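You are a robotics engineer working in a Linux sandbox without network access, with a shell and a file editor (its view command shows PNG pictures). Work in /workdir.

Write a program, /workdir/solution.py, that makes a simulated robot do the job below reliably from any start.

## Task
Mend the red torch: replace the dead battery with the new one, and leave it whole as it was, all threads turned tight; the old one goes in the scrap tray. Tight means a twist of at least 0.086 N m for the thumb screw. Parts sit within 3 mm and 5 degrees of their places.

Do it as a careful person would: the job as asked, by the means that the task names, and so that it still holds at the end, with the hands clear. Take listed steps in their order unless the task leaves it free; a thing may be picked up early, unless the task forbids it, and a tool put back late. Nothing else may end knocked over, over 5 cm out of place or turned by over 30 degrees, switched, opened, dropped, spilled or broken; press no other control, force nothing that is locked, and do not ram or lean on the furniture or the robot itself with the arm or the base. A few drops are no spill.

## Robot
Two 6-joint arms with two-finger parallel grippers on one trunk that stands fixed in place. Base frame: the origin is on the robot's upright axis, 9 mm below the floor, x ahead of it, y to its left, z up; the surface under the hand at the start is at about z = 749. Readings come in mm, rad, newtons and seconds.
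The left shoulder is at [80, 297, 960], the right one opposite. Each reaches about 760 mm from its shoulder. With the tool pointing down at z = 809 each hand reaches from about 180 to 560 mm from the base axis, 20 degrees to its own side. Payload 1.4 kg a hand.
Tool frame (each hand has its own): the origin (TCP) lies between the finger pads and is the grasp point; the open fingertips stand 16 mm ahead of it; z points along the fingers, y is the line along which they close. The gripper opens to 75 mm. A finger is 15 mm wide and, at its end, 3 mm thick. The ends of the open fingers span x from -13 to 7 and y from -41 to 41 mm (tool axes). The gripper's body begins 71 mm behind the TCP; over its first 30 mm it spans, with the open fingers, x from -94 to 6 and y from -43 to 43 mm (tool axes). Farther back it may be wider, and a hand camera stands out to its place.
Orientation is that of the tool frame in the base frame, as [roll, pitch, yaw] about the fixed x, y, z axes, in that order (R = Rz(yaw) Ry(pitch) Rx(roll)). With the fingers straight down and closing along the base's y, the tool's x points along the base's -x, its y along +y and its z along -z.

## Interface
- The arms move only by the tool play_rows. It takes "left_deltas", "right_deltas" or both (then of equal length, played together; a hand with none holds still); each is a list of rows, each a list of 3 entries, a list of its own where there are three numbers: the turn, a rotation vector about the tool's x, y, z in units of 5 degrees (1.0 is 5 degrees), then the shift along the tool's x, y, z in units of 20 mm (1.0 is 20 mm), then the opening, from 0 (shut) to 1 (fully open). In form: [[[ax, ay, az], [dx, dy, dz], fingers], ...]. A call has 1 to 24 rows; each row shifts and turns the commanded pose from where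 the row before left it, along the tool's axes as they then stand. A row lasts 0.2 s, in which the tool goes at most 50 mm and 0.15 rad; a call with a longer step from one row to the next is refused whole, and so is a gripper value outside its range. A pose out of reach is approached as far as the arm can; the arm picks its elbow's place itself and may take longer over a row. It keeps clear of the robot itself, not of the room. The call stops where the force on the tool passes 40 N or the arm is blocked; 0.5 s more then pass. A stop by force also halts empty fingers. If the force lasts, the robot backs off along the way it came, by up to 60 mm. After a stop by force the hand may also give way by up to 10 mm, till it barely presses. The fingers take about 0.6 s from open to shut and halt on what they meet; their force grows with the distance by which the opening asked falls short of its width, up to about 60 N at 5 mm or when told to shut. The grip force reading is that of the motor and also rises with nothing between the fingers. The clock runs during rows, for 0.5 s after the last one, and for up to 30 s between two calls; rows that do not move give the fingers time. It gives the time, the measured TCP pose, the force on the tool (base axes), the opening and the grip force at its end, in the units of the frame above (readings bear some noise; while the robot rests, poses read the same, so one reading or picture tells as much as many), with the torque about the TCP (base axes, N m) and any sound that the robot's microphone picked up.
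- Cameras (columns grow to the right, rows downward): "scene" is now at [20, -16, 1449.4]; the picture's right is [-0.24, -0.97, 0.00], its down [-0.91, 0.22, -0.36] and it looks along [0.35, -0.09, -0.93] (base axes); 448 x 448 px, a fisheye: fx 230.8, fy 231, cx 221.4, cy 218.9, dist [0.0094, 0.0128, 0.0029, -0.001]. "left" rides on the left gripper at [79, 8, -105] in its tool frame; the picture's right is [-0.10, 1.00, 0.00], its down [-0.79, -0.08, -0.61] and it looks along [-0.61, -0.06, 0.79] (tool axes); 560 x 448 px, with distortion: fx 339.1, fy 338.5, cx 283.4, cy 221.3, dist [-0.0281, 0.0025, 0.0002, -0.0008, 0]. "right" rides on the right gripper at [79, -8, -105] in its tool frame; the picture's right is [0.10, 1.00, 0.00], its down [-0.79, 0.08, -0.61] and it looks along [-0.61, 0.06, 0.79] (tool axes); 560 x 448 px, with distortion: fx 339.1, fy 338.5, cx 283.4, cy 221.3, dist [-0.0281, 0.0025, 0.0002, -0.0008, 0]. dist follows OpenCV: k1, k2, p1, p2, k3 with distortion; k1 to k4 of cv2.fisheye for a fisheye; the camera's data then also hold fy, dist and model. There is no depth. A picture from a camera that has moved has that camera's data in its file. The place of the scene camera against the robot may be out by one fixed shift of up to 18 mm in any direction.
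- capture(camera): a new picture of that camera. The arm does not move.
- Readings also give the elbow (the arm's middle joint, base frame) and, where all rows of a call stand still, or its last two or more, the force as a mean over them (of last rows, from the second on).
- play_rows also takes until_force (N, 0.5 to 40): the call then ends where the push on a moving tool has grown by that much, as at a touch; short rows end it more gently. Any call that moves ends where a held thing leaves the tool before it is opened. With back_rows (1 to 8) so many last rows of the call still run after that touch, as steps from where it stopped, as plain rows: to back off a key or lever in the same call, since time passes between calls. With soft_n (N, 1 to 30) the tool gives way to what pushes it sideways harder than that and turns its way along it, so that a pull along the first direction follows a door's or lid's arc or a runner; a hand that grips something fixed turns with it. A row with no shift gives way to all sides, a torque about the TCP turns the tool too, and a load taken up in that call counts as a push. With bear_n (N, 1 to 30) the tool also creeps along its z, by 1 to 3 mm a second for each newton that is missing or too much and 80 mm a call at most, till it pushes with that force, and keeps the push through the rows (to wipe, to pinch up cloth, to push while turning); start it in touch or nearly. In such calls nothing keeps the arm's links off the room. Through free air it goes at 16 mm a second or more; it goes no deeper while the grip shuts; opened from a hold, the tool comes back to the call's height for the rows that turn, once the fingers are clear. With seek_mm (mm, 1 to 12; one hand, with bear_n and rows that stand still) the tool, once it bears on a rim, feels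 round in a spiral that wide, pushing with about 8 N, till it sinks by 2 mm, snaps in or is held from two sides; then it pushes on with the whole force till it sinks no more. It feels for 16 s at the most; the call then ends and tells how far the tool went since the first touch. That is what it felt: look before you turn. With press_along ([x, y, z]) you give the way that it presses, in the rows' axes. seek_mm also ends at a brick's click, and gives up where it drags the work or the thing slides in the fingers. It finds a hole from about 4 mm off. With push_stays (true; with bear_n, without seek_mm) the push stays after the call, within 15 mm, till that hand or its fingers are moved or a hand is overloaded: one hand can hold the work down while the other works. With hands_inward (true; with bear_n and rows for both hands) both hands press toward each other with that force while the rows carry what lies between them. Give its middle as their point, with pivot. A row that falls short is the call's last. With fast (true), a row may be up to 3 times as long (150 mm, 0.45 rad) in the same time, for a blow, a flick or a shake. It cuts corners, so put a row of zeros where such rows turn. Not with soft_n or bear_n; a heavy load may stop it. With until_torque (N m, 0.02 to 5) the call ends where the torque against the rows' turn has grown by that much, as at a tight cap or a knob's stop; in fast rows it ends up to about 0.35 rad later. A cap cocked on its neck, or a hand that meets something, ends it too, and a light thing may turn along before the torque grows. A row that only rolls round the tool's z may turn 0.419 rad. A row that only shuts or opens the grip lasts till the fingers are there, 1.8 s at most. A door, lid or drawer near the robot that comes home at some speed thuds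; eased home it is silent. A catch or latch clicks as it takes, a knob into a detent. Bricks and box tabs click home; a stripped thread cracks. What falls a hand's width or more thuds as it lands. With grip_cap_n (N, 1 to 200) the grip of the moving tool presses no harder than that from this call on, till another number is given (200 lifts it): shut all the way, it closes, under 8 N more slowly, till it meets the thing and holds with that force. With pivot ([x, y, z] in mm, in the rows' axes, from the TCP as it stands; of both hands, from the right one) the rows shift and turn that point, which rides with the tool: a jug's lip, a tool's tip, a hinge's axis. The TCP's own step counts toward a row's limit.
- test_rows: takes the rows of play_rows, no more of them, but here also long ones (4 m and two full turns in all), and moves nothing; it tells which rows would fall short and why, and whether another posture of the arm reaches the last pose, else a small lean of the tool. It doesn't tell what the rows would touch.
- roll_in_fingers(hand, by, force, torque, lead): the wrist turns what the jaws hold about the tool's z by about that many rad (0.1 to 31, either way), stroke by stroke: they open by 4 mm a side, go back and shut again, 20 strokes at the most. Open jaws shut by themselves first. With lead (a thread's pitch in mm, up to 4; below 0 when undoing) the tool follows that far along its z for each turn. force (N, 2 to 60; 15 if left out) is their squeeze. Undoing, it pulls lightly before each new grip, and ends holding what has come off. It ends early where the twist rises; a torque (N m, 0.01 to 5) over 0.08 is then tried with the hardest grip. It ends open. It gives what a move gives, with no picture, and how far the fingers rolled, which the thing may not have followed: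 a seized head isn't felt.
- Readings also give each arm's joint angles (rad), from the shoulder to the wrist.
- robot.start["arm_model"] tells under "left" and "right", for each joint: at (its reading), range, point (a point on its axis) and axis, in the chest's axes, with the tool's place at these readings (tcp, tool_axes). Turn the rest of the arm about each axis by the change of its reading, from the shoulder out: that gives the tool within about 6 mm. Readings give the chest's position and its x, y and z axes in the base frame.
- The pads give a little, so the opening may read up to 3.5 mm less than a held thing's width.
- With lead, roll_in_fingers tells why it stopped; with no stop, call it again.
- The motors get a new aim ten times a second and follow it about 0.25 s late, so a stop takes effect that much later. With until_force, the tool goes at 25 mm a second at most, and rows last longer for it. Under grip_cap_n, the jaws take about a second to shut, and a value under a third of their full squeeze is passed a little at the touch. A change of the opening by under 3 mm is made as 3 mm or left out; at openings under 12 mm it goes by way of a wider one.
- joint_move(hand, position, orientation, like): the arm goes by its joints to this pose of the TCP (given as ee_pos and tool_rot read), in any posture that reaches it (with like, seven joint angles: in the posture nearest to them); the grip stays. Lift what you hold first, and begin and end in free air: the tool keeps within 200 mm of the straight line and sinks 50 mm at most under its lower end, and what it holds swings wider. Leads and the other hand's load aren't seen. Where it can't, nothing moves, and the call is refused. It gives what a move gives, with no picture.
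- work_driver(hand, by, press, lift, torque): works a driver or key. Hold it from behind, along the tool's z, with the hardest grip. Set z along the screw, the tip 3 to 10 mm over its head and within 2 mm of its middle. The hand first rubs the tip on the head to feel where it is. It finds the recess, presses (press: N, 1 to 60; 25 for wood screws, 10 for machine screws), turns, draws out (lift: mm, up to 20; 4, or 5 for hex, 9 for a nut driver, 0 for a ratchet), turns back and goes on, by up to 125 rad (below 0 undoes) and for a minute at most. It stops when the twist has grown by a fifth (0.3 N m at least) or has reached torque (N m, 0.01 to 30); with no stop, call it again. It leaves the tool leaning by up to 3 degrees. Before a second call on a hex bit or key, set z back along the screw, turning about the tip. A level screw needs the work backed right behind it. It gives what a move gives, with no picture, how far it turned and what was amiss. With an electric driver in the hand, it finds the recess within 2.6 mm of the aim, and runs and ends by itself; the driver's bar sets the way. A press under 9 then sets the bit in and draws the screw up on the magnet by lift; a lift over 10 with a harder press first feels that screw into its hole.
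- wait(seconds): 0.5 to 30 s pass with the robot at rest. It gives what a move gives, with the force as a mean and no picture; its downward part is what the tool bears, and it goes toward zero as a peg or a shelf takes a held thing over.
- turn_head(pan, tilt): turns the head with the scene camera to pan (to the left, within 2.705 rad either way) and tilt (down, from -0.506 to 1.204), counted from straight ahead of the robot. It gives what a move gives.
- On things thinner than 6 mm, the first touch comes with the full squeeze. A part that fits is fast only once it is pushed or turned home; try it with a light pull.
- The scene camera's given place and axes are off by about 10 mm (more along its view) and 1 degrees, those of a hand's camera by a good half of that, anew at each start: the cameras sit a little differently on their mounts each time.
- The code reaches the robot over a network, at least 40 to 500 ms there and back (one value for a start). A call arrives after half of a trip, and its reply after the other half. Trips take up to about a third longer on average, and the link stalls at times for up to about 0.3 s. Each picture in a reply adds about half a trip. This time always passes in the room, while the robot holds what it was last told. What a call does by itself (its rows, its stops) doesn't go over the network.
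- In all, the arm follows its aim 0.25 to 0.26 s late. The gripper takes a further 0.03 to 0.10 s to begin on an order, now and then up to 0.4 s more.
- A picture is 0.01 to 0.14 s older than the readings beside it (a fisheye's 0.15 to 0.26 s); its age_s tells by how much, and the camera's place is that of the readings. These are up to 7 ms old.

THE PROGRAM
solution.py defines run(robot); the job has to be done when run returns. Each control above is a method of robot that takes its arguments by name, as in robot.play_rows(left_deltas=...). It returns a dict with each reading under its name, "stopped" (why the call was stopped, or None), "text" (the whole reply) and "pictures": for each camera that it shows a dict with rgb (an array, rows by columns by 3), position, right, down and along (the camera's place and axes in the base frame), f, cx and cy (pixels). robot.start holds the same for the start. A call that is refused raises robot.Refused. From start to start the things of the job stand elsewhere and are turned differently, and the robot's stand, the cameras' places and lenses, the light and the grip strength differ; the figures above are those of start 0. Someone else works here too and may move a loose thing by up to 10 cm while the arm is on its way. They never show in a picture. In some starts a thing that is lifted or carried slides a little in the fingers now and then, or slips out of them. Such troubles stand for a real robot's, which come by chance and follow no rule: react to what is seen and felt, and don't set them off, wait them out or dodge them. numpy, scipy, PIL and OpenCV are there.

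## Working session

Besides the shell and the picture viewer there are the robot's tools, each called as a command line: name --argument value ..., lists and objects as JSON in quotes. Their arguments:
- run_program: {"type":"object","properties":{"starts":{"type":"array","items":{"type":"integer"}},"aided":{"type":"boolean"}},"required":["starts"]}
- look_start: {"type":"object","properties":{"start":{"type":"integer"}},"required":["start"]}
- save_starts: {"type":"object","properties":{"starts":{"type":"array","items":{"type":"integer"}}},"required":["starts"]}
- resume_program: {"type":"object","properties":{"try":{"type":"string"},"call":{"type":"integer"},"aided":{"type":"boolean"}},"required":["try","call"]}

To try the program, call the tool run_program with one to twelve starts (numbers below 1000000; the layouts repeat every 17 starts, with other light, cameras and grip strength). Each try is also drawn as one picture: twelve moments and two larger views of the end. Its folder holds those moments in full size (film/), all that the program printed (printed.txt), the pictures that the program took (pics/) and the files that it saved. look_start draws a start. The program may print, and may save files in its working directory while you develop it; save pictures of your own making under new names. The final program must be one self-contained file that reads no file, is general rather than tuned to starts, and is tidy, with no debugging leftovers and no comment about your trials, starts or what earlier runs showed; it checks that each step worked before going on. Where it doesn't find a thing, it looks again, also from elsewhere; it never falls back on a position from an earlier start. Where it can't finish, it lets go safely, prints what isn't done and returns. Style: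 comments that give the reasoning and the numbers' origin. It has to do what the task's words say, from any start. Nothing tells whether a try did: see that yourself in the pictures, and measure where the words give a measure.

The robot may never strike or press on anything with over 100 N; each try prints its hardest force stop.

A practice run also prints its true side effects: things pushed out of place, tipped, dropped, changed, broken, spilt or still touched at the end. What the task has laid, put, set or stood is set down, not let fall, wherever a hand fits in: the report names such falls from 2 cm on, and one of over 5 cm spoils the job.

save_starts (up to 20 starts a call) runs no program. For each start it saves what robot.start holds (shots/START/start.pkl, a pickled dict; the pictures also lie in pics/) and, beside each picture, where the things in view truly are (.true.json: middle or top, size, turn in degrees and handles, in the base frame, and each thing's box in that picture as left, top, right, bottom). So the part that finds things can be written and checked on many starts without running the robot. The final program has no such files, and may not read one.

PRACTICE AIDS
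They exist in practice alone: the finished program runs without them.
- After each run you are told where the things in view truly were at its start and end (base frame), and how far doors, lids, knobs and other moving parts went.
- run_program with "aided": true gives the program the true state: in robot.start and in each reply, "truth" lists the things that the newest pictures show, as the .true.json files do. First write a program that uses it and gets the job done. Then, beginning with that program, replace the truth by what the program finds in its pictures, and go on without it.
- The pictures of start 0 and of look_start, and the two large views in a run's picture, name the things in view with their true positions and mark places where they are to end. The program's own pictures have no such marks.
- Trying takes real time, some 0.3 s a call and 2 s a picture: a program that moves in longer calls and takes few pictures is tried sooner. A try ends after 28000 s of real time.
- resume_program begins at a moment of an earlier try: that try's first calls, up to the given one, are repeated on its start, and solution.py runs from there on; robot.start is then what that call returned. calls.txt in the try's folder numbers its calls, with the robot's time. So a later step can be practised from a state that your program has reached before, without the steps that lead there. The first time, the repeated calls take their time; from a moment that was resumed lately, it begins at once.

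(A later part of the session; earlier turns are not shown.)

run_program --starts '[803,804,805,806,807,808,809,810,811,812,813,814]'

```text
start 803: the program ran to its end; ended at 1205 s after 736 calls; force stops 0; side effects: none; picture: runs/102_start803/film.png
truly, at the start (base frame, mm): new battery middle [651.0, -6.0, 762.0], turned 52.0 degrees; case cover middle [492.0, 135.0, 807.0], turned -46.0 degrees; grip clip middle [501.0, 193.0, 791.0], turned -46.0 degrees; thumb screw middle [411.0, 198.0, 806.0], turned -46.0 degrees; thumb screw middle [509.0, 96.0, 806.0], turned -46.0 degrees; scrap tray top [527.0, -103.0, 751.0], turned -46.0 degrees; brown mailer right lid wing middle [215.0, 526.0, 749.0], turned to 0.0 degrees (shut 90.0, open 0.0); brown mailer right back ear middle [160.0, 463.0, 749.0], turned to 0.0 degrees (shut 90.0, open 0.0); brown mailer lid middle [149.0, 594.0, 749.0], turned to -0.0 degrees (shut 90.0, open 0.0); brown mailer back wall middle [90.0, 538.0, 749.0], turned to -0.0 degrees (shut 90.0, open 0.0); brown mailer right outer wall middle [110.0, 397.0, 749.0], turned to -0.0 degrees (shut 90.0, open 0.0); brown mailer right wall top middle [134.0, 372.0, 749.0], turned to -0.0 degrees (shut 90.0, open 0.0); brown mailer tuck flap middle [205.0, 648.0, 749.0], turned to -0.0 degrees (shut 90.0, open 0.0); brown mailer right inner wall middle [158.0, 348.0, 749.0], turned to -0.0 degrees (shut 90.0, open 0.0); brown mailer middle [30.0, 480.0, 749.0], turned -46.0 degrees; brown mailer left back ear middle [18.0, 611.0, 749.0], turned to 0.0 degrees (shut 90.0, open 0.0)
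truly, at the end (base frame, mm): case cover middle [491.0, 135.0, 807.0], turned -46.0 degrees; grip clip middle [500.0, 193.0, 791.0], turned -46.0 degrees; thumb screw middle [410.0, 198.0, 806.0], turned -147.0 degrees; thumb screw middle [508.0, 96.0, 806.0], turned -115.0 degrees; dead battery middle [523.0, -103.0, 766.0], turned 134.0 degrees; scrap tray top [527.0, -103.0, 751.0], turned -46.0 degrees; brown mailer right lid wing middle [215.0, 526.0, 749.0], turned to 0.0 degrees (shut 90.0, open 0.0); brown mailer right inner wall middle [158.0, 348.0, 749.0], turned to -0.0 degrees (shut 90.0, open 0.0); brown mailer lid middle [149.0, 594.0, 749.0], turned to -0.0 degrees (shut 90.0, open 0.0); brown mailer back wall middle [90.0, 538.0, 749.0], turned to -0.0 degrees (shut 90.0, open 0.0); brown mailer tuck flap middle [205.0, 648.0, 749.0], turned to -0.0 degrees (shut 90.0, open 0.0); brown mailer middle [30.0, 480.0, 749.0], turned -46.0 degrees; leaflet middle [332.0, 791.0, 880.0], turned -46.0 degrees; brown mailer front wall middle [-29.0, 423.0, 749.0], turned to 0.0 degrees (shut 90.0, open 0.0); torch body middle [491.0, 135.0, 784.0], turned -46.0 degrees; brown mailer left back ear middle [18.0, 611.0, 749.0], turned to 0.0 degrees (shut 90.0, open 0.0)
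truly, parts that move: brown mailer right lid wing turns from 90 (shut) to 0 (open) degrees: 0 at the start, 0 to 0 on the way, 0 at the end; brown mailer right back ear turns from 90 (shut) to 0 (open) degrees: 0 at the start, 0 to 0 on the way, 0 at the end; brown mailer lid turns from 90 (shut) to 0 (open) degrees: -0 at the start, -0 to -0 on the way, -0 at the end; brown mailer back wall turns from 90 (shut) to 0 (open) degrees: -0 at the start, -0 to -0 on the way, -0 at the end; brown mailer right outer wall turns from 90 (shut) to 0 (open) degrees: -0 at the start, -0 to -0 on the way, -0 at the end; brown mailer right wall top turns from 90 (shut) to 0 (open) degrees: -0 at the start, -0 to -0 on the way, -0 at the end; brown mailer tuck flap turns from 90 (shut) to 0 (open) degrees: -0 at the start, -0 to -0 on the way, -0 at the end; brown mailer right inner wall turns from 90 (shut) to 0 (open) degrees: -0 at the start, -0 to -0 on the way, -0 at the end
Trying to snap the handle's clip on: the clip doesn't snap on.
The torch is mended.

start 804: the program ran to its end; ended at 1018 s after 616 calls; force stops 0; side effects: none; picture: runs/102_start804/film.png
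truly, at the start (base frame, mm): new battery middle [649.0, 103.0, 746.0], turned 139.0 degrees; case cover middle [395.0, 186.0, 790.0], turned -40.0 degrees; grip clip middle [398.0, 245.0, 774.0], turned -40.0 degrees; thumb screw middle [308.0, 239.0, 789.0], turned -40.0 degrees; thumb screw middle [417.0, 149.0, 789.0], turned -40.0 degrees; scrap tray top [533.0, 21.0, 735.0], turned 24.0 degrees; torch body middle [395.0, 186.0, 768.0], turned -40.0 degrees; leaflet middle [510.0, 438.0, 863.0], turned -51.0 degrees; scrap tray middle [533.0, 21.0, 743.0], turned 24.0 degrees
truly, at the end (base frame, mm): case cover middle [394.0, 186.0, 790.0], turned -40.0 degrees; grip clip middle [397.0, 245.0, 774.0], turned -40.0 degrees; thumb screw middle [416.0, 149.0, 789.0], turned -142.0 degrees; dead battery middle [528.0, 23.0, 750.0], turned 24.0 degrees; scrap tray top [533.0, 21.0, 735.0], turned 24.0 degrees; leaflet middle [510.0, 438.0, 863.0], turned -51.0 degrees; torch body middle [395.0, 186.0, 768.0], turned -40.0 degrees; scrap tray middle [533.0, 21.0, 743.0], turned 24.0 degrees; brown mailer tuck flap middle [52.0, 663.0, 732.0], turned to -0.0 degrees (shut 90.0, open 0.0); brown mailer lid middle [2.0, 603.0, 732.0], turned to -0.0 degrees (shut 90.0, open 0.0)
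truly, parts that move: brown mailer tuck flap turns from 90 (shut) to 0 (open) degrees: -0 at the start, -0 to -0 on the way, -0 at the end; brown mailer lid turns from 90 (shut) to 0 (open) degrees: -0 at the start, -0 to -0 on the way, -0 at the end; brown mailer back wall turns from 90 (shut) to 0 (open) degrees: -0 at the start, -0 to -0 on the way, -0 at the end; brown mailer right lid wing turns from 90 (shut) to 0 (open) degrees: 0 at the start, 0 to 0 on the way, 0 at the end; brown mailer front wall turns from 90 (shut) to 0 (open) degrees: 0 at the start, 0 to 0 on the way, 0 at the end; brown mailer left lid wing turns from 90 (shut) to 0 (open) degrees: 0 at the start, 0 to 0 on the way, 0 at the end; brown mailer right inner wall turns from 90 (shut) to 0 (open) degrees: -0 at the start, -0 to -0 on the way, -0 at the end; brown mailer right outer wall turns from 90 (shut) to 0 (open) degrees: -0 at the start, -0 to -0 on the way, -0 at the end
The torch is mended.

start 805: the program ran to its end; ended at 895 s after 633 calls; force stops 0; side effects: none; picture: runs/102_start805/film.png
truly, at the start (base frame, mm): new battery middle [613.0, 79.0, 750.0], turned -63.0 degrees; case cover middle [405.0, 107.0, 795.0], turned -47.0 degrees; grip clip middle [416.0, 166.0, 778.0], turned -47.0 degrees; thumb screw middle [326.0, 173.0, 794.0], turned -47.0 degrees; thumb screw middle [421.0, 68.0, 794.0], turned -47.0 degrees; scrap tray top [435.0, -131.0, 739.0], turned -47.0 degrees; torch body middle [405.0, 107.0, 772.0], turned -47.0 degrees; scrap tray middle [435.0, -131.0, 748.0], turned -47.0 degrees; leaflet middle [601.0, 364.0, 868.0], turned -51.0 degrees
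truly, at the end (base frame, mm): case cover middle [404.0, 107.0, 795.0], turned -48.0 degrees; grip clip middle [415.0, 166.0, 778.0], turned -48.0 degrees; thumb screw middle [421.0, 68.0, 794.0], turned -138.0 degrees; dead battery middle [433.0, -132.0, 754.0], turned -48.0 degrees; scrap tray top [435.0, -131.0, 739.0], turned -47.0 degrees; brown mailer right lid wing middle [137.0, 505.0, 737.0], turned to 0.0 degrees (shut 90.0, open 0.0); scrap tray middle [435.0, -131.0, 748.0], turned -47.0 degrees; leaflet middle [601.0, 364.0, 868.0], turned -51.0 degrees; brown mailer tuck flap middle [130.0, 627.0, 737.0], turned to -0.0 degrees (shut 90.0, open 0.0); brown mailer lid middle [73.0, 575.0, 737.0], turned to -0.0 degrees (shut 90.0, open 0.0); leaflet middle [261.0, 767.0, 868.0], turned -47.0 degrees; brown mailer back wall middle [13.0, 520.0, 737.0], turned to -0.0 degrees (shut 90.0, open 0.0); torch body middle [404.0, 107.0, 772.0], turned -48.0 degrees; brown mailer middle [-48.0, 464.0, 737.0], turned -47.0 degrees; brown mailer left lid wing middle [9.0, 645.0, 737.0], turned to 0.0 degrees (shut 90.0, open 0.0)
truly, parts that move: brown mailer tuck flap turns from 90 (shut) to 0 (open) degrees: -0 at the start, -0 to -0 on the way, -0 at the end; brown mailer lid turns from 90 (shut) to 0 (open) degrees: -0 at the start, -0 to -0 on the way, -0 at the end; brown mailer back wall turns from 90 (shut) to 0 (open) degrees: -0 at the start, -0 to -0 on the way, -0 at the end; brown mailer left lid wing turns from 90 (shut) to 0 (open) degrees: 0 at the start, 0 to 0 on the way, 0 at the end; brown mailer right lid wing turns from 90 (shut) to 0 (open) degrees: 0 at the start, 0 to 0 on the way, 0 at the end; brown mailer right inner wall turns from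 90 (shut) to 0 (open) degrees: -0 at the start, -0 to -0 on the way, -0 at the end; brown mailer right back ear turns from 90 (shut) to 0 (open) degrees: 0 at the start, 0 to 0 on the way, 0 at the end; brown mailer front wall turns from 90 (shut) to 0 (open) degrees: 0 at the start, 0 to 0 on the way, 0 at the end
Trying to fit the new battery: the left arm stopped in row 10 (left hand): the held thing left the tool; the commanded pose is now the measured one.
The torch is mended.

start 806: the program ran to its end; ended at 1047 s after 662 calls; force stops 0; side effects: none; picture: runs/102_start806/film.png
truly, at the start (base frame, mm): new battery middle [569.0, -100.0, 747.0], turned -81.0 degrees; case cover middle [427.0, 72.0, 791.0], turned -45.0 degrees; grip clip middle [436.0, 131.0, 775.0], turned -45.0 degrees; thumb screw middle [345.0, 134.0, 790.0], turned -45.0 degrees; thumb screw middle [445.0, 33.0, 790.0], turned -45.0 degrees; scrap tray top [465.0, -166.0, 736.0], turned -45.0 degrees; torch body middle [427.0, 72.0, 768.0], turned -45.0 degrees; scrap tray middle [465.0, -166.0, 744.0], turned -45.0 degrees; leaflet middle [616.0, 268.0, 864.0], turned -57.0 degrees
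truly, at the end (base frame, mm): case cover middle [427.0, 71.0, 791.0], turned -46.0 degrees; grip clip middle [436.0, 131.0, 775.0], turned -46.0 degrees; thumb screw middle [346.0, 135.0, 790.0], turned 178.0 degrees; thumb screw middle [444.0, 33.0, 790.0], turned -74.0 degrees; dead battery middle [465.0, -169.0, 751.0], turned -45.0 degrees; scrap tray top [465.0, -166.0, 736.0], turned -45.0 degrees; brown mailer tuck flap middle [134.0, 582.0, 733.0], turned to -0.0 degrees (shut 90.0, open 0.0); leaflet middle [260.0, 726.0, 864.0], turned -45.0 degrees; brown mailer lid middle [79.0, 527.0, 733.0], turned to -0.0 degrees (shut 90.0, open 0.0); scrap tray middle [465.0, -166.0, 744.0], turned -45.0 degrees; leaflet middle [616.0, 268.0, 864.0], turned -57.0 degrees; brown mailer back wall middle [21.0, 470.0, 733.0], turned to -0.0 degrees (shut 90.0, open 0.0); brown mailer left lid wing middle [12.0, 595.0, 733.0], turned to 0.0 degrees (shut 90.0, open 0.0); brown mailer middle [-38.0, 412.0, 733.0], turned -45.0 degrees; torch body middle [427.0, 72.0, 768.0], turned -46.0 degrees; brown mailer left back ear middle [-52.0, 542.0, 733.0], turned to 0.0 degrees (shut 90.0, open 0.0)
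truly, parts that move: brown mailer tuck flap turns from 90 (shut) to 0 (open) degrees: -0 at the start, -0 to -0 on the way, -0 at the end; brown mailer lid turns from 90 (shut) to 0 (open) degrees: -0 at the start, -0 to -0 on the way, -0 at the end; brown mailer back wall turns from 90 (shut) to 0 (open) degrees: -0 at the start, -0 to -0 on the way, -0 at the end; brown mailer left lid wing turns from 90 (shut) to 0 (open) degrees: 0 at the start, 0 to 0 on the way, 0 at the end; brown mailer right lid wing turns from 90 (shut) to 0 (open) degrees: 0 at the start, 0 to 0 on the way, 0 at the end; brown mailer right inner wall turns from 90 (shut) to 0 (open) degrees: -0 at the start, -0 to -0 on the way, -0 at the end; brown mailer right wall top turns from 90 (shut) to 0 (open) degrees: -0 at the start, -0 to -0 on the way, -0 at the end; brown mailer right back ear turns from 90 (shut) to 0 (open) degrees: 0 at the start, 0 to 0 on the way, 0 at the end
Trying to put the cover back: the left arm is out of reach.
The torch is mended.

start 807: the program ran to its end; ended at 1032 s after 691 calls; force stops 0; side effects: none; picture: runs/102_start807/film.png
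truly, at the start (base frame, mm): new battery middle [467.0, 218.0, 756.0], turned -5.0 degrees; case cover middle [386.0, 132.0, 800.0], turned -44.0 degrees; grip clip middle [393.0, 191.0, 784.0], turned -44.0 degrees; thumb screw middle [302.0, 192.0, 799.0], turned -44.0 degrees; thumb screw middle [405.0, 94.0, 799.0], turned -44.0 degrees; scrap tray top [581.0, -4.0, 745.0], turned -3.0 degrees; torch body middle [386.0, 132.0, 778.0], turned -44.0 degrees; leaflet middle [603.0, 346.0, 874.0], turned -47.0 degrees; scrap tray middle [581.0, -4.0, 753.0], turned -3.0 degrees
truly, at the end (base frame, mm): case cover middle [385.0, 132.0, 800.0], turned -44.0 degrees; grip clip middle [392.0, 191.0, 784.0], turned -44.0 degrees; thumb screw middle [302.0, 192.0, 799.0], turned -147.0 degrees; thumb screw middle [404.0, 94.0, 799.0], turned -141.0 degrees; dead battery middle [580.0, -4.0, 760.0], turned -2.0 degrees; scrap tray top [581.0, -4.0, 745.0], turned -3.0 degrees; leaflet middle [603.0, 346.0, 874.0], turned -47.0 degrees; torch body middle [385.0, 132.0, 778.0], turned -44.0 degrees; brown mailer lid middle [23.0, 576.0, 742.0], turned to -0.0 degrees (shut 90.0, open 0.0); leaflet middle [198.0, 781.0, 874.0], turned -44.0 degrees; brown mailer back wall middle [-33.0, 517.0, 742.0], turned to -0.0 degrees (shut 90.0, open 0.0); scrap tray middle [581.0, -4.0, 753.0], turned -3.0 degrees
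truly, parts that move: brown mailer lid turns from 90 (shut) to 0 (open) degrees: -0 at the start, -0 to -0 on the way, -0 at the end; brown mailer back wall turns from 90 (shut) to 0 (open) degrees: -0 at the start, -0 to -0 on the way, -0 at the end; brown mailer tuck flap turns from 90 (shut) to 0 (open) degrees: -0 at the start, -0 to -0 on the way, -0 at the end; brown mailer right lid wing turns from 90 (shut) to 0 (open) degrees: 0 at the start, 0 to 0 on the way, 0 at the end; brown mailer front wall turns from 90 (shut) to 0 (open) degrees: 0 at the start, 0 to 0 on the way, 0 at the end; brown mailer left lid wing turns from 90 (shut) to 0 (open) degrees: 0 at the start, 0 to 0 on the way, 0 at the end; brown mailer left back ear turns from 90 (shut) to 0 (open) degrees: 0 at the start, 0 to 0 on the way, 0 at the end
Trying to take the battery's keeper off: something is in the way under the keeper.
The torch is mended.

start 808: the program ran to its end; ended at 1204 s after 576 calls; force stops 0; side effects: none; picture: runs/102_start808/film.png
truly, at the start (base frame, mm): new battery middle [558.0, -87.0, 750.0], turned 80.0 degrees; case cover middle [398.0, 102.0, 795.0], turned -51.0 degrees; grip clip middle [412.0, 160.0, 778.0], turned -51.0 degrees; thumb screw middle [323.0, 172.0, 794.0], turned -51.0 degrees; thumb screw middle [412.0, 62.0, 794.0], turned -51.0 degrees; scrap tray top [414.0, -138.0, 739.0], turned -51.0 degrees; torch body middle [398.0, 102.0, 772.0], turned -51.0 degrees; scrap tray middle [414.0, -138.0, 748.0], turned -51.0 degrees; leaflet middle [606.0, 300.0, 868.0], turned -37.0 degrees
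truly, at the end (base frame, mm): case cover middle [402.0, 98.0, 795.0], turned -51.0 degrees; grip clip middle [416.0, 156.0, 778.0], turned -51.0 degrees; dead battery middle [414.0, -139.0, 754.0], turned -51.0 degrees; scrap tray top [414.0, -138.0, 739.0], turned -51.0 degrees; scrap tray middle [414.0, -138.0, 748.0], turned -51.0 degrees; brown mailer right lid wing middle [154.0, 514.0, 737.0], turned to 0.0 degrees (shut 90.0, open 0.0); brown mailer tuck flap middle [154.0, 637.0, 737.0], turned to -0.0 degrees (shut 90.0, open 0.0); brown mailer lid middle [94.0, 588.0, 737.0], turned to -0.0 degrees (shut 90.0, open 0.0); leaflet middle [606.0, 300.0, 868.0], turned -37.0 degrees; leaflet middle [293.0, 769.0, 868.0], turned -51.0 degrees; brown mailer back wall middle [31.0, 537.0, 737.0], turned to -0.0 degrees (shut 90.0, open 0.0); brown mailer middle [-33.0, 484.0, 737.0], turned -51.0 degrees; torch body middle [402.0, 98.0, 772.0], turned -51.0 degrees; brown mailer left lid wing middle [34.0, 662.0, 737.0], turned to 0.0 degrees (shut 90.0, open 0.0)
truly, parts that move: brown mailer tuck flap turns from 90 (shut) to 0 (open) degrees: -0 at the start, -0 to -0 on the way, -0 at the end; brown mailer lid turns from 90 (shut) to 0 (open) degrees: -0 at the start, -0 to -0 on the way, -0 at the end; brown mailer back wall turns from 90 (shut) to 0 (open) degrees: -0 at the start, -0 to -0 on the way, -0 at the end; brown mailer left lid wing turns from 90 (shut) to 0 (open) degrees: 0 at the start, 0 to 0 on the way, 0 at the end; brown mailer right lid wing turns from 90 (shut) to 0 (open) degrees: 0 at the start, 0 to 0 on the way, 0 at the end; brown mailer right inner wall turns from 90 (shut) to 0 (open) degrees: -0 at the start, -0 to -0 on the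 way, -0 at the end; brown mailer right back ear turns from 90 (shut) to 0 (open) degrees: 0 at the start, 0 to 0 on the way, 0 at the end; brown mailer front wall turns from 90 (shut) to 0 (open) degrees: 0 at the start, 0 to 0 on the way, 0 at the end
Trying to put the cover back: the left arm stopped in row 7 (left hand): the held thing left the tool; the commanded pose is now the measured one.
Trying to put the rear screw back: the left arm stopped in row 5 (left hand): the held thing left the tool; the commanded pose is now the measured one.
Trying to put the rear screw back: no hand can take the rear screw from where it is to where it has to go.
Trying to put the rear screw back: no hand can take the rear screw from where it is to where it has to go.
Trying to put the rear screw back: no hand can take the rear screw from where it is to where it has to go.
Trying to put the rear screw back: no hand can take the rear screw from where it is to where it has to go.
Trying to put the rear screw back: no hand can take the rear screw from where it is to where it has to go.
Trying to put the rear screw back: no hand can take the rear screw from where it is to where it has to go.
Trying to put the rear screw back: no hand can take the rear screw from where it is to where it has to go.
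Not done: put the rear screw back; tighten the front screw; tighten the rear screw; leave the torch in its cradle as it lay.

start 809: the program ran to its end; ended at 853 s after 616 calls; force stops 0; side effects: none; picture: runs/102_start809/film.png
truly, at the start (base frame, mm): new battery middle [667.0, 164.0, 752.0], turned -100.0 degrees; case cover middle [388.0, 187.0, 796.0], turned -39.0 degrees; grip clip middle [390.0, 247.0, 780.0], turned -39.0 degrees; thumb screw middle [300.0, 240.0, 795.0], turned -39.0 degrees; thumb screw middle [410.0, 151.0, 795.0], turned -39.0 degrees; scrap tray top [452.0, -45.0, 741.0], turned -39.0 degrees; torch body middle [388.0, 187.0, 773.0], turned -39.0 degrees; leaflet middle [494.0, 424.0, 869.0], turned -44.0 degrees; scrap tray middle [452.0, -45.0, 749.0], turned -39.0 degrees; brown mailer right lid wing middle [64.0, 540.0, 738.0], turned to 0.0 degrees (shut 90.0, open 0.0)
truly, at the end (base frame, mm): case cover middle [387.0, 187.0, 796.0], turned -39.0 degrees; grip clip middle [389.0, 247.0, 780.0], turned -39.0 degrees; thumb screw middle [409.0, 150.0, 795.0], turned 146.0 degrees; dead battery middle [450.0, -43.0, 756.0], turned -39.0 degrees; scrap tray top [452.0, -45.0, 741.0], turned -39.0 degrees; leaflet middle [494.0, 424.0, 869.0], turned -44.0 degrees; torch body middle [387.0, 187.0, 773.0], turned -39.0 degrees; scrap tray middle [452.0, -45.0, 749.0], turned -39.0 degrees; brown mailer tuck flap middle [39.0, 661.0, 738.0], turned to -0.0 degrees (shut 90.0, open 0.0); brown mailer lid middle [-9.0, 600.0, 738.0], turned to -0.0 degrees (shut 90.0, open 0.0)
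truly, parts that move: brown mailer right lid wing turns from 90 (shut) to 0 (open) degrees: 0 at the start, 0 to 0 on the way, 0 at the end; brown mailer tuck flap turns from 90 (shut) to 0 (open) degrees: -0 at the start, -0 to -0 on the way, -0 at the end; brown mailer lid turns from 90 (shut) to 0 (open) degrees: -0 at the start, -0 to -0 on the way, -0 at the end; brown mailer right front ear turns from 90 (shut) to 0 (open) degrees: -0 at the start, -0 to -0 on the way, -0 at the end; brown mailer back wall turns from 90 (shut) to 0 (open) degrees: -0 at the start, -0 to -0 on the way, -0 at the end; brown mailer front wall turns from 90 (shut) to 0 (open) degrees: 0 at the start, 0 to 0 on the way, 0 at the end; brown mailer right inner wall turns from 90 (shut) to 0 (open) degrees: -0 at the start, -0 to -0 on the way, -0 at the end
The torch is mended.

start 810: the program ran to its end; ended at 1067 s after 697 calls; force stops 0; side effects: none; picture: runs/102_start810/film.png
truly, at the start (base frame, mm): new battery middle [648.0, 61.0, 759.0], turned 60.0 degrees; case cover middle [479.0, 145.0, 803.0], turned -50.0 degrees; grip clip middle [492.0, 203.0, 787.0], turned -50.0 degrees; thumb screw middle [403.0, 215.0, 802.0], turned -50.0 degrees; thumb screw middle [493.0, 105.0, 802.0], turned -50.0 degrees; scrap tray top [496.0, -95.0, 748.0], turned -50.0 degrees; torch body middle [479.0, 145.0, 780.0], turned -50.0 degrees; brown mailer right inner wall middle [161.0, 383.0, 745.0], turned to -0.0 degrees (shut 90.0, open 0.0); scrap tray middle [496.0, -95.0, 756.0], turned -50.0 degrees; leaflet middle [669.0, 395.0, 876.0], turned -45.0 degrees; brown mailer right lid wing middle [232.0, 556.0, 745.0], turned to 0.0 degrees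 (shut 90.0, open 0.0)
truly, at the end (base frame, mm): case cover middle [478.0, 145.0, 803.0], turned -50.0 degrees; grip clip middle [492.0, 204.0, 787.0], turned -51.0 degrees; thumb screw middle [402.0, 215.0, 802.0], turned -146.0 degrees; thumb screw middle [492.0, 105.0, 802.0], turned 16.0 degrees; dead battery middle [495.0, -94.0, 763.0], turned -51.0 degrees; scrap tray top [496.0, -95.0, 748.0], turned -50.0 degrees; brown mailer right inner wall middle [161.0, 383.0, 745.0], turned to -0.0 degrees (shut 90.0, open 0.0); brown mailer right back ear middle [173.0, 498.0, 745.0], turned to 0.0 degrees (shut 90.0, open 0.0); brown mailer right lid wing middle [232.0, 556.0, 745.0], turned to 0.0 degrees (shut 90.0, open 0.0); brown mailer lid middle [171.0, 630.0, 745.0], turned to -0.0 degrees (shut 90.0, open 0.0); brown mailer back wall middle [109.0, 578.0, 745.0], turned to -0.0 degrees (shut 90.0, open 0.0); brown mailer tuck flap middle [231.0, 679.0, 745.0], turned to -0.0 degrees (shut 90.0, open 0.0); scrap tray middle [496.0, -95.0, 756.0], turned -50.0 degrees; brown mailer middle [44.0, 525.0, 745.0], turned -50.0 degrees; leaflet middle [669.0, 395.0, 876.0], turned -45.0 degrees; brown mailer front wall middle [-19.0, 472.0, 745.0], turned to 0.0 degrees (shut 90.0, open 0.0)
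truly, parts that move: brown mailer right inner wall turns from 90 (shut) to 0 (open) degrees: -0 at the start, -0 to -0 on the way, -0 at the end; brown mailer right lid wing turns from 90 (shut) to 0 (open) degrees: 0 at the start, 0 to 0 on the way, 0 at the end; brown mailer lid turns from 90 (shut) to 0 (open) degrees: -0 at the start, -0 to -0 on the way, -0 at the end; brown mailer back wall turns from 90 (shut) to 0 (open) degrees: -0 at the start, -0 to -0 on the way, -0 at the end; brown mailer front wall turns from 90 (shut) to 0 (open) degrees: 0 at the start, 0 to 0 on the way, 0 at the end; brown mailer left lid wing turns from 90 (shut) to 0 (open) degrees: 0 at the start, 0 to 0 on the way, 0 at the end; brown mailer right back ear turns from 90 (shut) to 0 (open) degrees: 0 at the start, 0 to 0 on the way, 0 at the end; brown mailer tuck flap turns from 90 (shut) to 0 (open) degrees: -0 at the start, -0 to -0 on the way, -0 at the end
The torch is mended.

start 811: the program ran to its end; ended at 1151 s after 767 calls; force stops 0; side effects: none; picture: runs/102_start811/film.png
truly, at the start (base frame, mm): new battery middle [689.0, -47.0, 752.0], turned 102.0 degrees; case cover middle [491.0, 65.0, 796.0], turned -46.0 degrees; grip clip middle [500.0, 124.0, 780.0], turned -46.0 degrees; thumb screw middle [410.0, 128.0, 795.0], turned -46.0 degrees; thumb screw middle [509.0, 26.0, 795.0], turned -46.0 degrees; scrap tray top [528.0, -173.0, 741.0], turned -46.0 degrees; torch body middle [491.0, 65.0, 774.0], turned -46.0 degrees; brown mailer right inner wall middle [156.0, 276.0, 738.0], turned to -0.0 degrees (shut 90.0, open 0.0); scrap tray middle [528.0, -173.0, 749.0], turned -46.0 degrees; brown mailer right lid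 wing middle [212.0, 454.0, 738.0], turned to 0.0 degrees (shut 90.0, open 0.0)
truly, at the end (base frame, mm): case cover middle [491.0, 65.0, 796.0], turned -46.0 degrees; grip clip middle [499.0, 124.0, 780.0], turned -46.0 degrees; thumb screw middle [508.0, 26.0, 795.0], turned -51.0 degrees; dead battery middle [538.0, -184.0, 756.0], turned -46.0 degrees; scrap tray top [528.0, -173.0, 741.0], turned -46.0 degrees; brown mailer right lid wing middle [212.0, 454.0, 738.0], turned to 0.0 degrees (shut 90.0, open 0.0); brown mailer lid middle [146.0, 523.0, 738.0], turned to -0.0 degrees (shut 90.0, open 0.0); brown mailer tuck flap middle [201.0, 577.0, 738.0], turned to -0.0 degrees (shut 90.0, open 0.0); brown mailer right inner wall middle [156.0, 276.0, 738.0], turned to -0.0 degrees (shut 90.0, open 0.0); leaflet middle [328.0, 720.0, 870.0], turned -46.0 degrees; brown mailer left back ear middle [15.0, 539.0, 738.0], turned to 0.0 degrees (shut 90.0, open 0.0); scrap tray middle [528.0, -173.0, 749.0], turned -46.0 degrees; brown mailer front wall middle [-32.0, 351.0, 738.0], turned to 0.0 degrees (shut 90.0, open 0.0); brown mailer left outer wall middle [-52.0, 491.0, 738.0], turned to -0.0 degrees (shut 90.0, open 0.0)
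truly, parts that move: brown mailer right inner wall turns from 90 (shut) to 0 (open) degrees: -0 at the start, -0 to -0 on the way, -0 at the end; brown mailer right lid wing turns from 90 (shut) to 0 (open) degrees: 0 at the start, 0 to 0 on the way, 0 at the end; brown mailer tuck flap turns from 90 (shut) to 0 (open) degrees: -0 at the start, -0 to -0 on the way, -0 at the end; brown mailer lid turns from 90 (shut) to 0 (open) degrees: -0 at the start, -0 to -0 on the way, -0 at the end; brown mailer back wall turns from 90 (shut) to 0 (open) degrees: -0 at the start, -0 to -0 on the way, -0 at the end; brown mailer left lid wing turns from 90 (shut) to 0 (open) degrees: 0 at the start, 0 to 0 on the way, 0 at the end; brown mailer left back ear turns from 90 (shut) to 0 (open) degrees: 0 at the start, 0 to 0 on the way, 0 at the end; brown mailer front wall turns from 90 (shut) to 0 (open) degrees: 0 at the start, 0 to 0 on the way, 0 at the end
The torch is mended.

start 812: the program ran to its end; ended at 1100 s after 720 calls; force stops 0; side effects: none; picture: runs/102_start812/film.png
truly, at the start (base frame, mm): new battery middle [717.0, 6.0, 752.0], turned 4.0 degrees; case cover middle [478.0, 69.0, 796.0], turned -42.0 degrees; grip clip middle [483.0, 128.0, 780.0], turned -42.0 degrees; thumb screw middle [392.0, 126.0, 795.0], turned -42.0 degrees; scrap tray top [532.0, -166.0, 741.0], turned -42.0 degrees; brown mailer right lid wing middle [171.0, 437.0, 738.0], turned to 0.0 degrees (shut 90.0, open 0.0); brown mailer tuck flap middle [152.0, 558.0, 738.0], turned to -0.0 degrees (shut 90.0, open 0.0); leaflet middle [267.0, 710.0, 870.0], turned -42.0 degrees; brown mailer lid middle [100.0, 500.0, 738.0], turned to -0.0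 degrees (shut 90.0, open 0.0); brown mailer left lid wing middle [29.0, 563.0, 738.0], turned to 0.0 degrees (shut 90.0, open 0.0); brown mailer left back ear middle [-32.0, 506.0, 738.0], turned to 0.0 degrees (shut 90.0, open 0.0); torch body middle [478.0, 69.0, 774.0], turned -42.0 degrees; scrap tray middle [532.0, -166.0, 749.0], turned -42.0 degrees; brown mailer left outer wall middle [-95.0, 454.0, 738.0], turned to -0.0 degrees (shut 90.0, open 0.0); brown mailer front wall middle [-64.0, 315.0, 738.0], turned to 0.0 degrees (shut 90.0, open 0.0); brown mailer left wall top middle [-121.0, 477.0, 738.0], turned to -0.0 degrees (shut 90.0, open 0.0)
truly, at the end (base frame, mm): case cover middle [478.0, 69.0, 796.0], turned -41.0 degrees; grip clip middle [482.0, 129.0, 780.0], turned -41.0 degrees; thumb screw middle [498.0, 32.0, 795.0], turned -84.0 degrees; dead battery middle [533.0, -169.0, 756.0], turned -42.0 degrees; scrap tray top [532.0, -166.0, 741.0], turned -42.0 degrees; brown mailer tuck flap middle [152.0, 558.0, 738.0], turned to -0.0 degrees (shut 90.0, open 0.0); brown mailer lid middle [100.0, 500.0, 738.0], turned to -0.0 degrees (shut 90.0, open 0.0); leaflet middle [267.0, 710.0, 870.0], turned -42.0 degrees; brown mailer left lid wing middle [29.0, 563.0, 738.0], turned to 0.0 degrees (shut 90.0, open 0.0); scrap tray middle [532.0, -166.0, 749.0], turned -42.0 degrees; brown mailer left back ear middle [-32.0, 506.0, 738.0], turned to 0.0 degrees (shut 90.0, open 0.0)
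truly, parts that move: brown mailer right lid wing turns from 90 (shut) to 0 (open) degrees: 0 at the start, 0 to 0 on the way, 0 at the end; brown mailer tuck flap turns from 90 (shut) to 0 (open) degrees: -0 at the start, -0 to -0 on the way, -0 at the end; brown mailer lid turns from 90 (shut) to 0 (open) degrees: -0 at the start, -0 to -0 on the way, -0 at the end; brown mailer left lid wing turns from 90 (shut) to 0 (open) degrees: 0 at the start, 0 to 0 on the way, 0 at the end; brown mailer left back ear turns from 90 (shut) to 0 (open) degrees: 0 at the start, 0 to 0 on the way, 0 at the end; brown mailer left outer wall turns from 90 (shut) to 0 (open) degrees: -0 at the start, -0 to -0 on the way, -0 at the end; brown mailer front wall turns from 90 (shut) to 0 (open) degrees: 0 at the start, 0 to 0 on the way, 0 at the end; brown mailer left wall top turns from 90 (shut) to 0 (open) degrees: -0 at the start, -0 to -0 on the way, -0 at the end
The torch is mended.

start 813: the program ran to its end; ended at 1016 s after 686 calls; force stops 0; side effects: none; picture: runs/102_start813/film.png
truly, at the start (base frame, mm): new battery middle [679.0, -26.0, 757.0], turned 146.0 degrees; case cover middle [472.0, 124.0, 801.0], turned -42.0 degrees; grip clip middle [477.0, 183.0, 785.0], turned -42.0 degrees; thumb screw middle [387.0, 182.0, 800.0], turned -42.0 degrees; thumb screw middle [492.0, 86.0, 800.0], turned -42.0 degrees; scrap tray top [524.0, -111.0, 746.0], turned -42.0 degrees; torch body middle [472.0, 124.0, 778.0], turned -42.0 degrees; scrap tray middle [524.0, -111.0, 754.0], turned -42.0 degrees; brown mailer right lid wing middle [169.0, 495.0, 743.0], turned to 0.0 degrees (shut 90.0, open 0.0)
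truly, at the end (base frame, mm): case cover middle [472.0, 124.0, 801.0], turned -42.0 degrees; grip clip middle [477.0, 183.0, 785.0], turned -42.0 degrees; thumb screw middle [491.0, 86.0, 800.0], turned -25.0 degrees; dead battery middle [525.0, -113.0, 761.0], turned -43.0 degrees; scrap tray top [524.0, -111.0, 746.0], turned -42.0 degrees; brown mailer right lid wing middle [169.0, 495.0, 743.0], turned to 0.0 degrees (shut 90.0, open 0.0); brown mailer lid middle [98.0, 559.0, 743.0], turned to -0.0 degrees (shut 90.0, open 0.0); brown mailer tuck flap middle [151.0, 616.0, 743.0], turned to -0.0 degrees (shut 90.0, open 0.0); brown mailer back wall middle [44.0, 499.0, 743.0], turned to -0.0 degrees (shut 90.0, open 0.0); leaflet middle [268.0, 767.0, 874.0], turned -42.0 degrees; brown mailer middle [-12.0, 437.0, 743.0], turned -42.0 degrees; torch body middle [471.0, 124.0, 778.0], turned -42.0 degrees; brown mailer left lid wing middle [28.0, 622.0, 743.0], turned to 0.0 degrees (shut 90.0, open 0.0); scrap tray middle [524.0, -111.0, 754.0], turned -42.0 degrees; brown mailer left back ear middle [-33.0, 566.0, 743.0], turned to 0.0 degrees (shut 90.0, open 0.0); leaflet middle [701.0, 262.0, 874.0], turned -27.0 degrees
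truly, parts that move: brown mailer right lid wing turns from 90 (shut) to 0 (open) degrees: 0 at the start, 0 to 0 on the way, 0 at the end; brown mailer lid turns from 90 (shut) to 0 (open) degrees: -0 at the start, -0 to -0 on the way, -0 at the end; brown mailer back wall turns from 90 (shut) to 0 (open) degrees: -0 at the start, -0 to -0 on the way, -0 at the end; brown mailer left lid wing turns from 90 (shut) to 0 (open) degrees: 0 at the start, 0 to 0 on the way, 0 at the end; brown mailer left back ear turns from 90 (shut) to 0 (open) degrees: 0 at the start, 0 to 0 on the way, 0 at the end; brown mailer front wall turns from 90 (shut) to 0 (open) degrees: 0 at the start, 0 to 0 on the way, 0 at the end; brown mailer tuck flap turns from 90 (shut) to 0 (open) degrees: -0 at the start, -0 to -0 on the way, -0 at the end; brown mailer right inner wall turns from 90 (shut) to 0 (open) degrees: -0 at the start, -0 to -0 on the way, -0 at the end
The torch is mended.

start 814: the program ran to its end; ended at 1257 s after 773 calls; force stops 0; side effects: none; picture: runs/102_start814/film.png
truly, at the start (base frame, mm): new battery middle [661.0, -97.0, 746.0], turned -56.0 degrees; case cover middle [505.0, 65.0, 791.0], turned -39.0 degrees; grip clip middle [507.0, 125.0, 775.0], turned -39.0 degrees; thumb screw middle [417.0, 118.0, 790.0], turned -39.0 degrees; scrap tray top [570.0, -167.0, 735.0], turned -39.0 degrees; brown mailer right inner wall middle [147.0, 235.0, 733.0], turned to -0.0 degrees (shut 90.0, open 0.0); torch body middle [505.0, 65.0, 768.0], turned -39.0 degrees; scrap tray middle [570.0, -167.0, 744.0], turned -39.0 degrees; brown mailer right lid wing middle [182.0, 418.0, 733.0], turned to 0.0 degrees (shut 90.0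, open 0.0); leaflet middle [721.0, 173.0, 864.0], turned -29.0 degrees
truly, at the end (base frame, mm): case cover middle [505.0, 65.0, 791.0], turned -39.0 degrees; grip clip middle [508.0, 124.0, 775.0], turned -40.0 degrees; thumb screw middle [418.0, 118.0, 790.0], turned -174.0 degrees; thumb screw middle [527.0, 28.0, 790.0], turned -9.0 degrees; dead battery middle [568.0, -171.0, 750.0], turned -38.0 degrees; scrap tray top [570.0, -167.0, 735.0], turned -39.0 degrees; brown mailer right lid wing middle [182.0, 418.0, 733.0], turned to 0.0 degrees (shut 90.0, open 0.0); brown mailer tuck flap middle [156.0, 538.0, 733.0], turned to -0.0 degrees (shut 90.0, open 0.0); leaflet middle [265.0, 696.0, 864.0], turned -39.0 degrees; brown mailer right inner wall middle [147.0, 235.0, 733.0], turned to -0.0 degrees (shut 90.0, open 0.0); brown mailer left lid wing middle [34.0, 538.0, 733.0], turned to 0.0 degrees (shut 90.0, open 0.0); scrap tray middle [570.0, -167.0, 744.0], turned -39.0 degrees; brown mailer front wall middle [-48.0, 286.0, 733.0], turned to 0.0 degrees (shut 90.0, open 0.0)
truly, parts that move: brown mailer right inner wall turns from 90 (shut) to 0 (open) degrees: -0 at the start, -0 to -0 on the way, -0 at the end; brown mailer right lid wing turns from 90 (shut) to 0 (open) degrees: 0 at the start, 0 to 0 on the way, 0 at the end; brown mailer tuck flap turns from 90 (shut) to 0 (open) degrees: -0 at the start, -0 to -0 on the way, -0 at the end; brown mailer lid turns from 90 (shut) to 0 (open) degrees: -0 at the start, -0 to -0 on the way, -0 at the end; brown mailer left lid wing turns from 90 (shut) to 0 (open) degrees: 0 at the start, 0 to 0 on the way, 0 at the end; brown mailer front wall turns from 90 (shut) to 0 (open) degrees: 0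 at the start, 0 to 0 on the way, 0 at the end; brown mailer right wall top turns from 90 (shut) to 0 (open) degrees: -0 at the start, -0 to -0 on the way, -0 at the end; brown mailer right outer wall turns from 90 (shut) to 0 (open) degrees: -0 at the start, -0 to -0 on the way, -0 at the end
Trying to fit the new battery: the right arm stopped in row 5 (right hand): the held thing left the tool; the commanded pose is now the measured one.
The torch is mended.
```

```bash
cd /workdir; grep -n "left the tool" runs/102_start808/calls.txt | cut -c1-200; sed -n '470,500p' runs/102_start808/calls.txt | cut -c1-150; ls runs/102_start808 runs/102_start808/film; ls runs/102_start808/pics | grep png | tail -42 | tr '\n' ' '
```

```text
470 736.9 s play_rows
471 739.2 s play_rows
472 740.7 s play_rows
473 742.2 s play_rows
474 743.7 s play_rows
475 745.3 s play_rows
476 746.7 s play_rows
477 748.2 s play_rows
478 754.7 s play_rows
479 756.4 s play_rows
480 757.3 s play_rows
481 758.3 s play_rows
482 758.5 s capture
483 761.5 s play_rows
484 761.7 s capture
485 762.9 s play_rows
486 763.1 s capture
487 764.2 s play_rows
488 765.5 s play_rows
489 767.5 s play_rows
490 771.6 s play_rows
491 771.7 s capture
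492 773.1 s play_rows
493 773.3 s capture
494 774.3 s play_rows
495 775.2 s play_rows
496 776.5 s play_rows
497 777.5 s play_rows
498 779.1 s play_rows
499 780.0 s play_rows
500 781.2 s play_rows
runs/102_start808:
calls.txt
film
film.png
pics
printed.txt
solution.py

runs/102_start808/film:
00_0s.png
01_50s.png
02_91s.png
03_130s.png
04_185s.png
05_260s.png
06_360s.png
07_499s.png
08_715s.png
09_846s.png
10_1015s.png
11_1204s.png
426_left.png 428_left.png 430_left.png 442_right.png 446_left.png 448_left.png 454_left.png 460_left.png 462_left.png 464_left.png 471_left.png 476_left.png 488_left.png 490_left.png 492_left.png 494_left.png 502_right.png 504_right.png 517_left.png 531_left.png 533_left.png 535_left.png 540_left.png 542_left.png 551_left.png 553_left.png 555_left.png 566_left.png 569_right.png 575_left.png 579_left.png 583_right.png 586_left.png 592_left.png 598_left.png 602_right.png 609_left.png 612_right.png 618_left.png 622_right.png 626_left.png 629_right.png 
```

View /workdir/runs/102_start808/film.png

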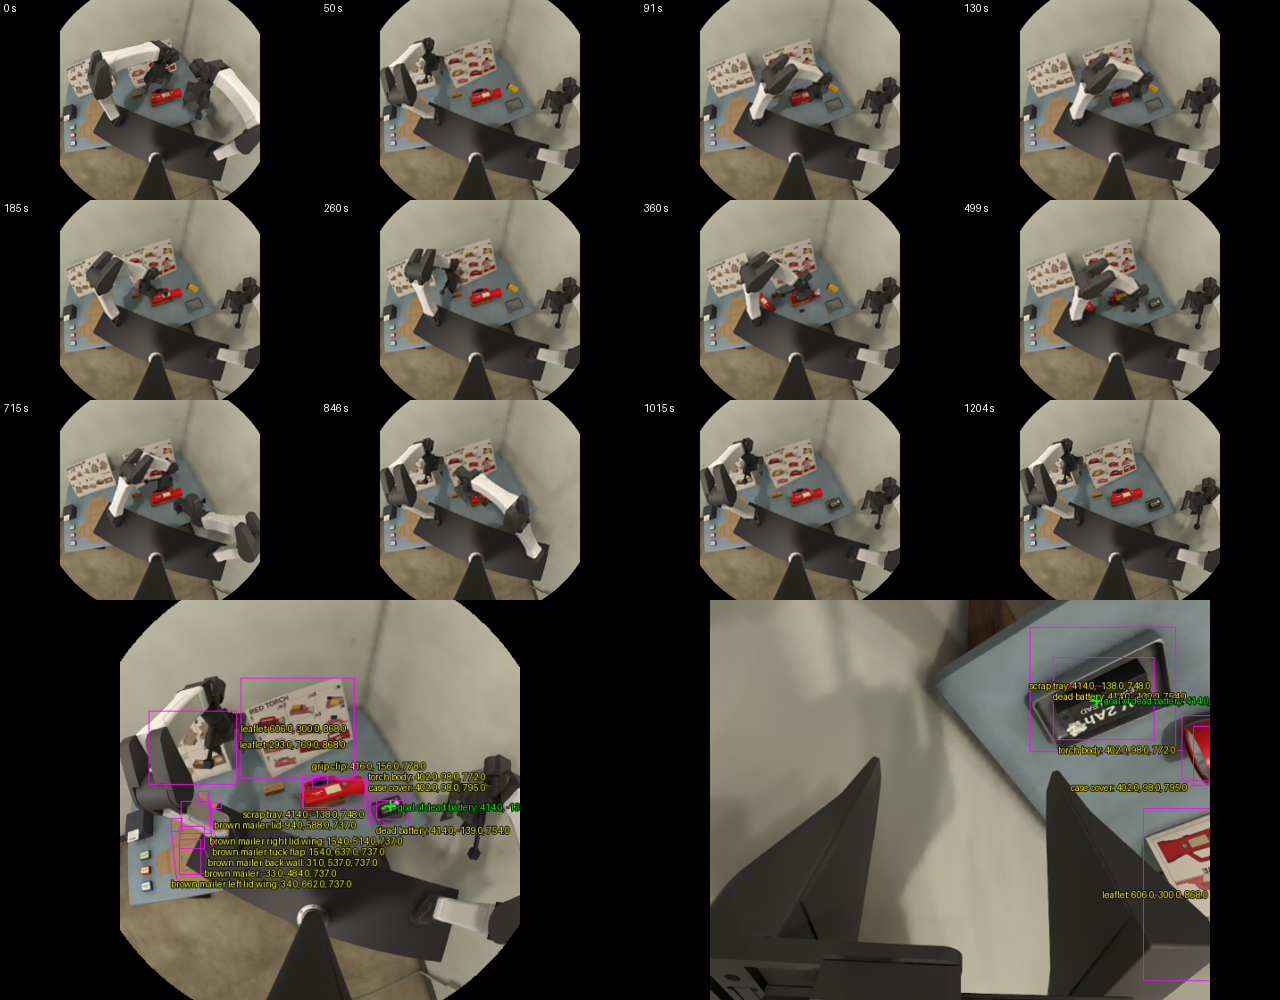

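```bash
cd /workdir && python3 - <<'E'
import cv2,numpy as np
d='runs/102_start808/pics/'
I=[cv2.imread(d+n+'.png') for n in ['555_left','566_left','569_right','575_left','579_left','586_left']]
cv2.imwrite('/tmp/a.png',np.vstack([np.hstack(I[:3]),np.hstack(I[3:])]))
E
sed -n '500,530p' runs/102_start808/calls.txt | tr '\n' ';'
```

```text
500 781.2 s play_rows;501 782.3 s play_rows;502 782.4 s capture;503 789.1 s play_rows;504 789.2 s capture;505 790.5 s play_rows;506 790.6 s capture;507 791.6 s play_rows;508 793.0 s play_rows;509 795.1 s play_rows;510 797.2 s play_rows;511 798.5 s play_rows;512 799.7 s play_rows;513 800.5 s joint_move;514 801.4 s joint_move;515 802.8 s play_rows;516 803.0 s capture;517 822.7 s play_rows;518 828.1 s play_rows;519 828.3 s capture;520 846.5 s joint_move;521 847.3 s joint_move;522 853.1 s play_rows;523 857.4 s play_rows;524 857.6 s capture;525 874.0 s joint_move;526 874.8 s joint_move;527 879.7 s play_rows;528 879.8 s capture;529 900.1 s play_rows;530 905.8 s play_rows;
```

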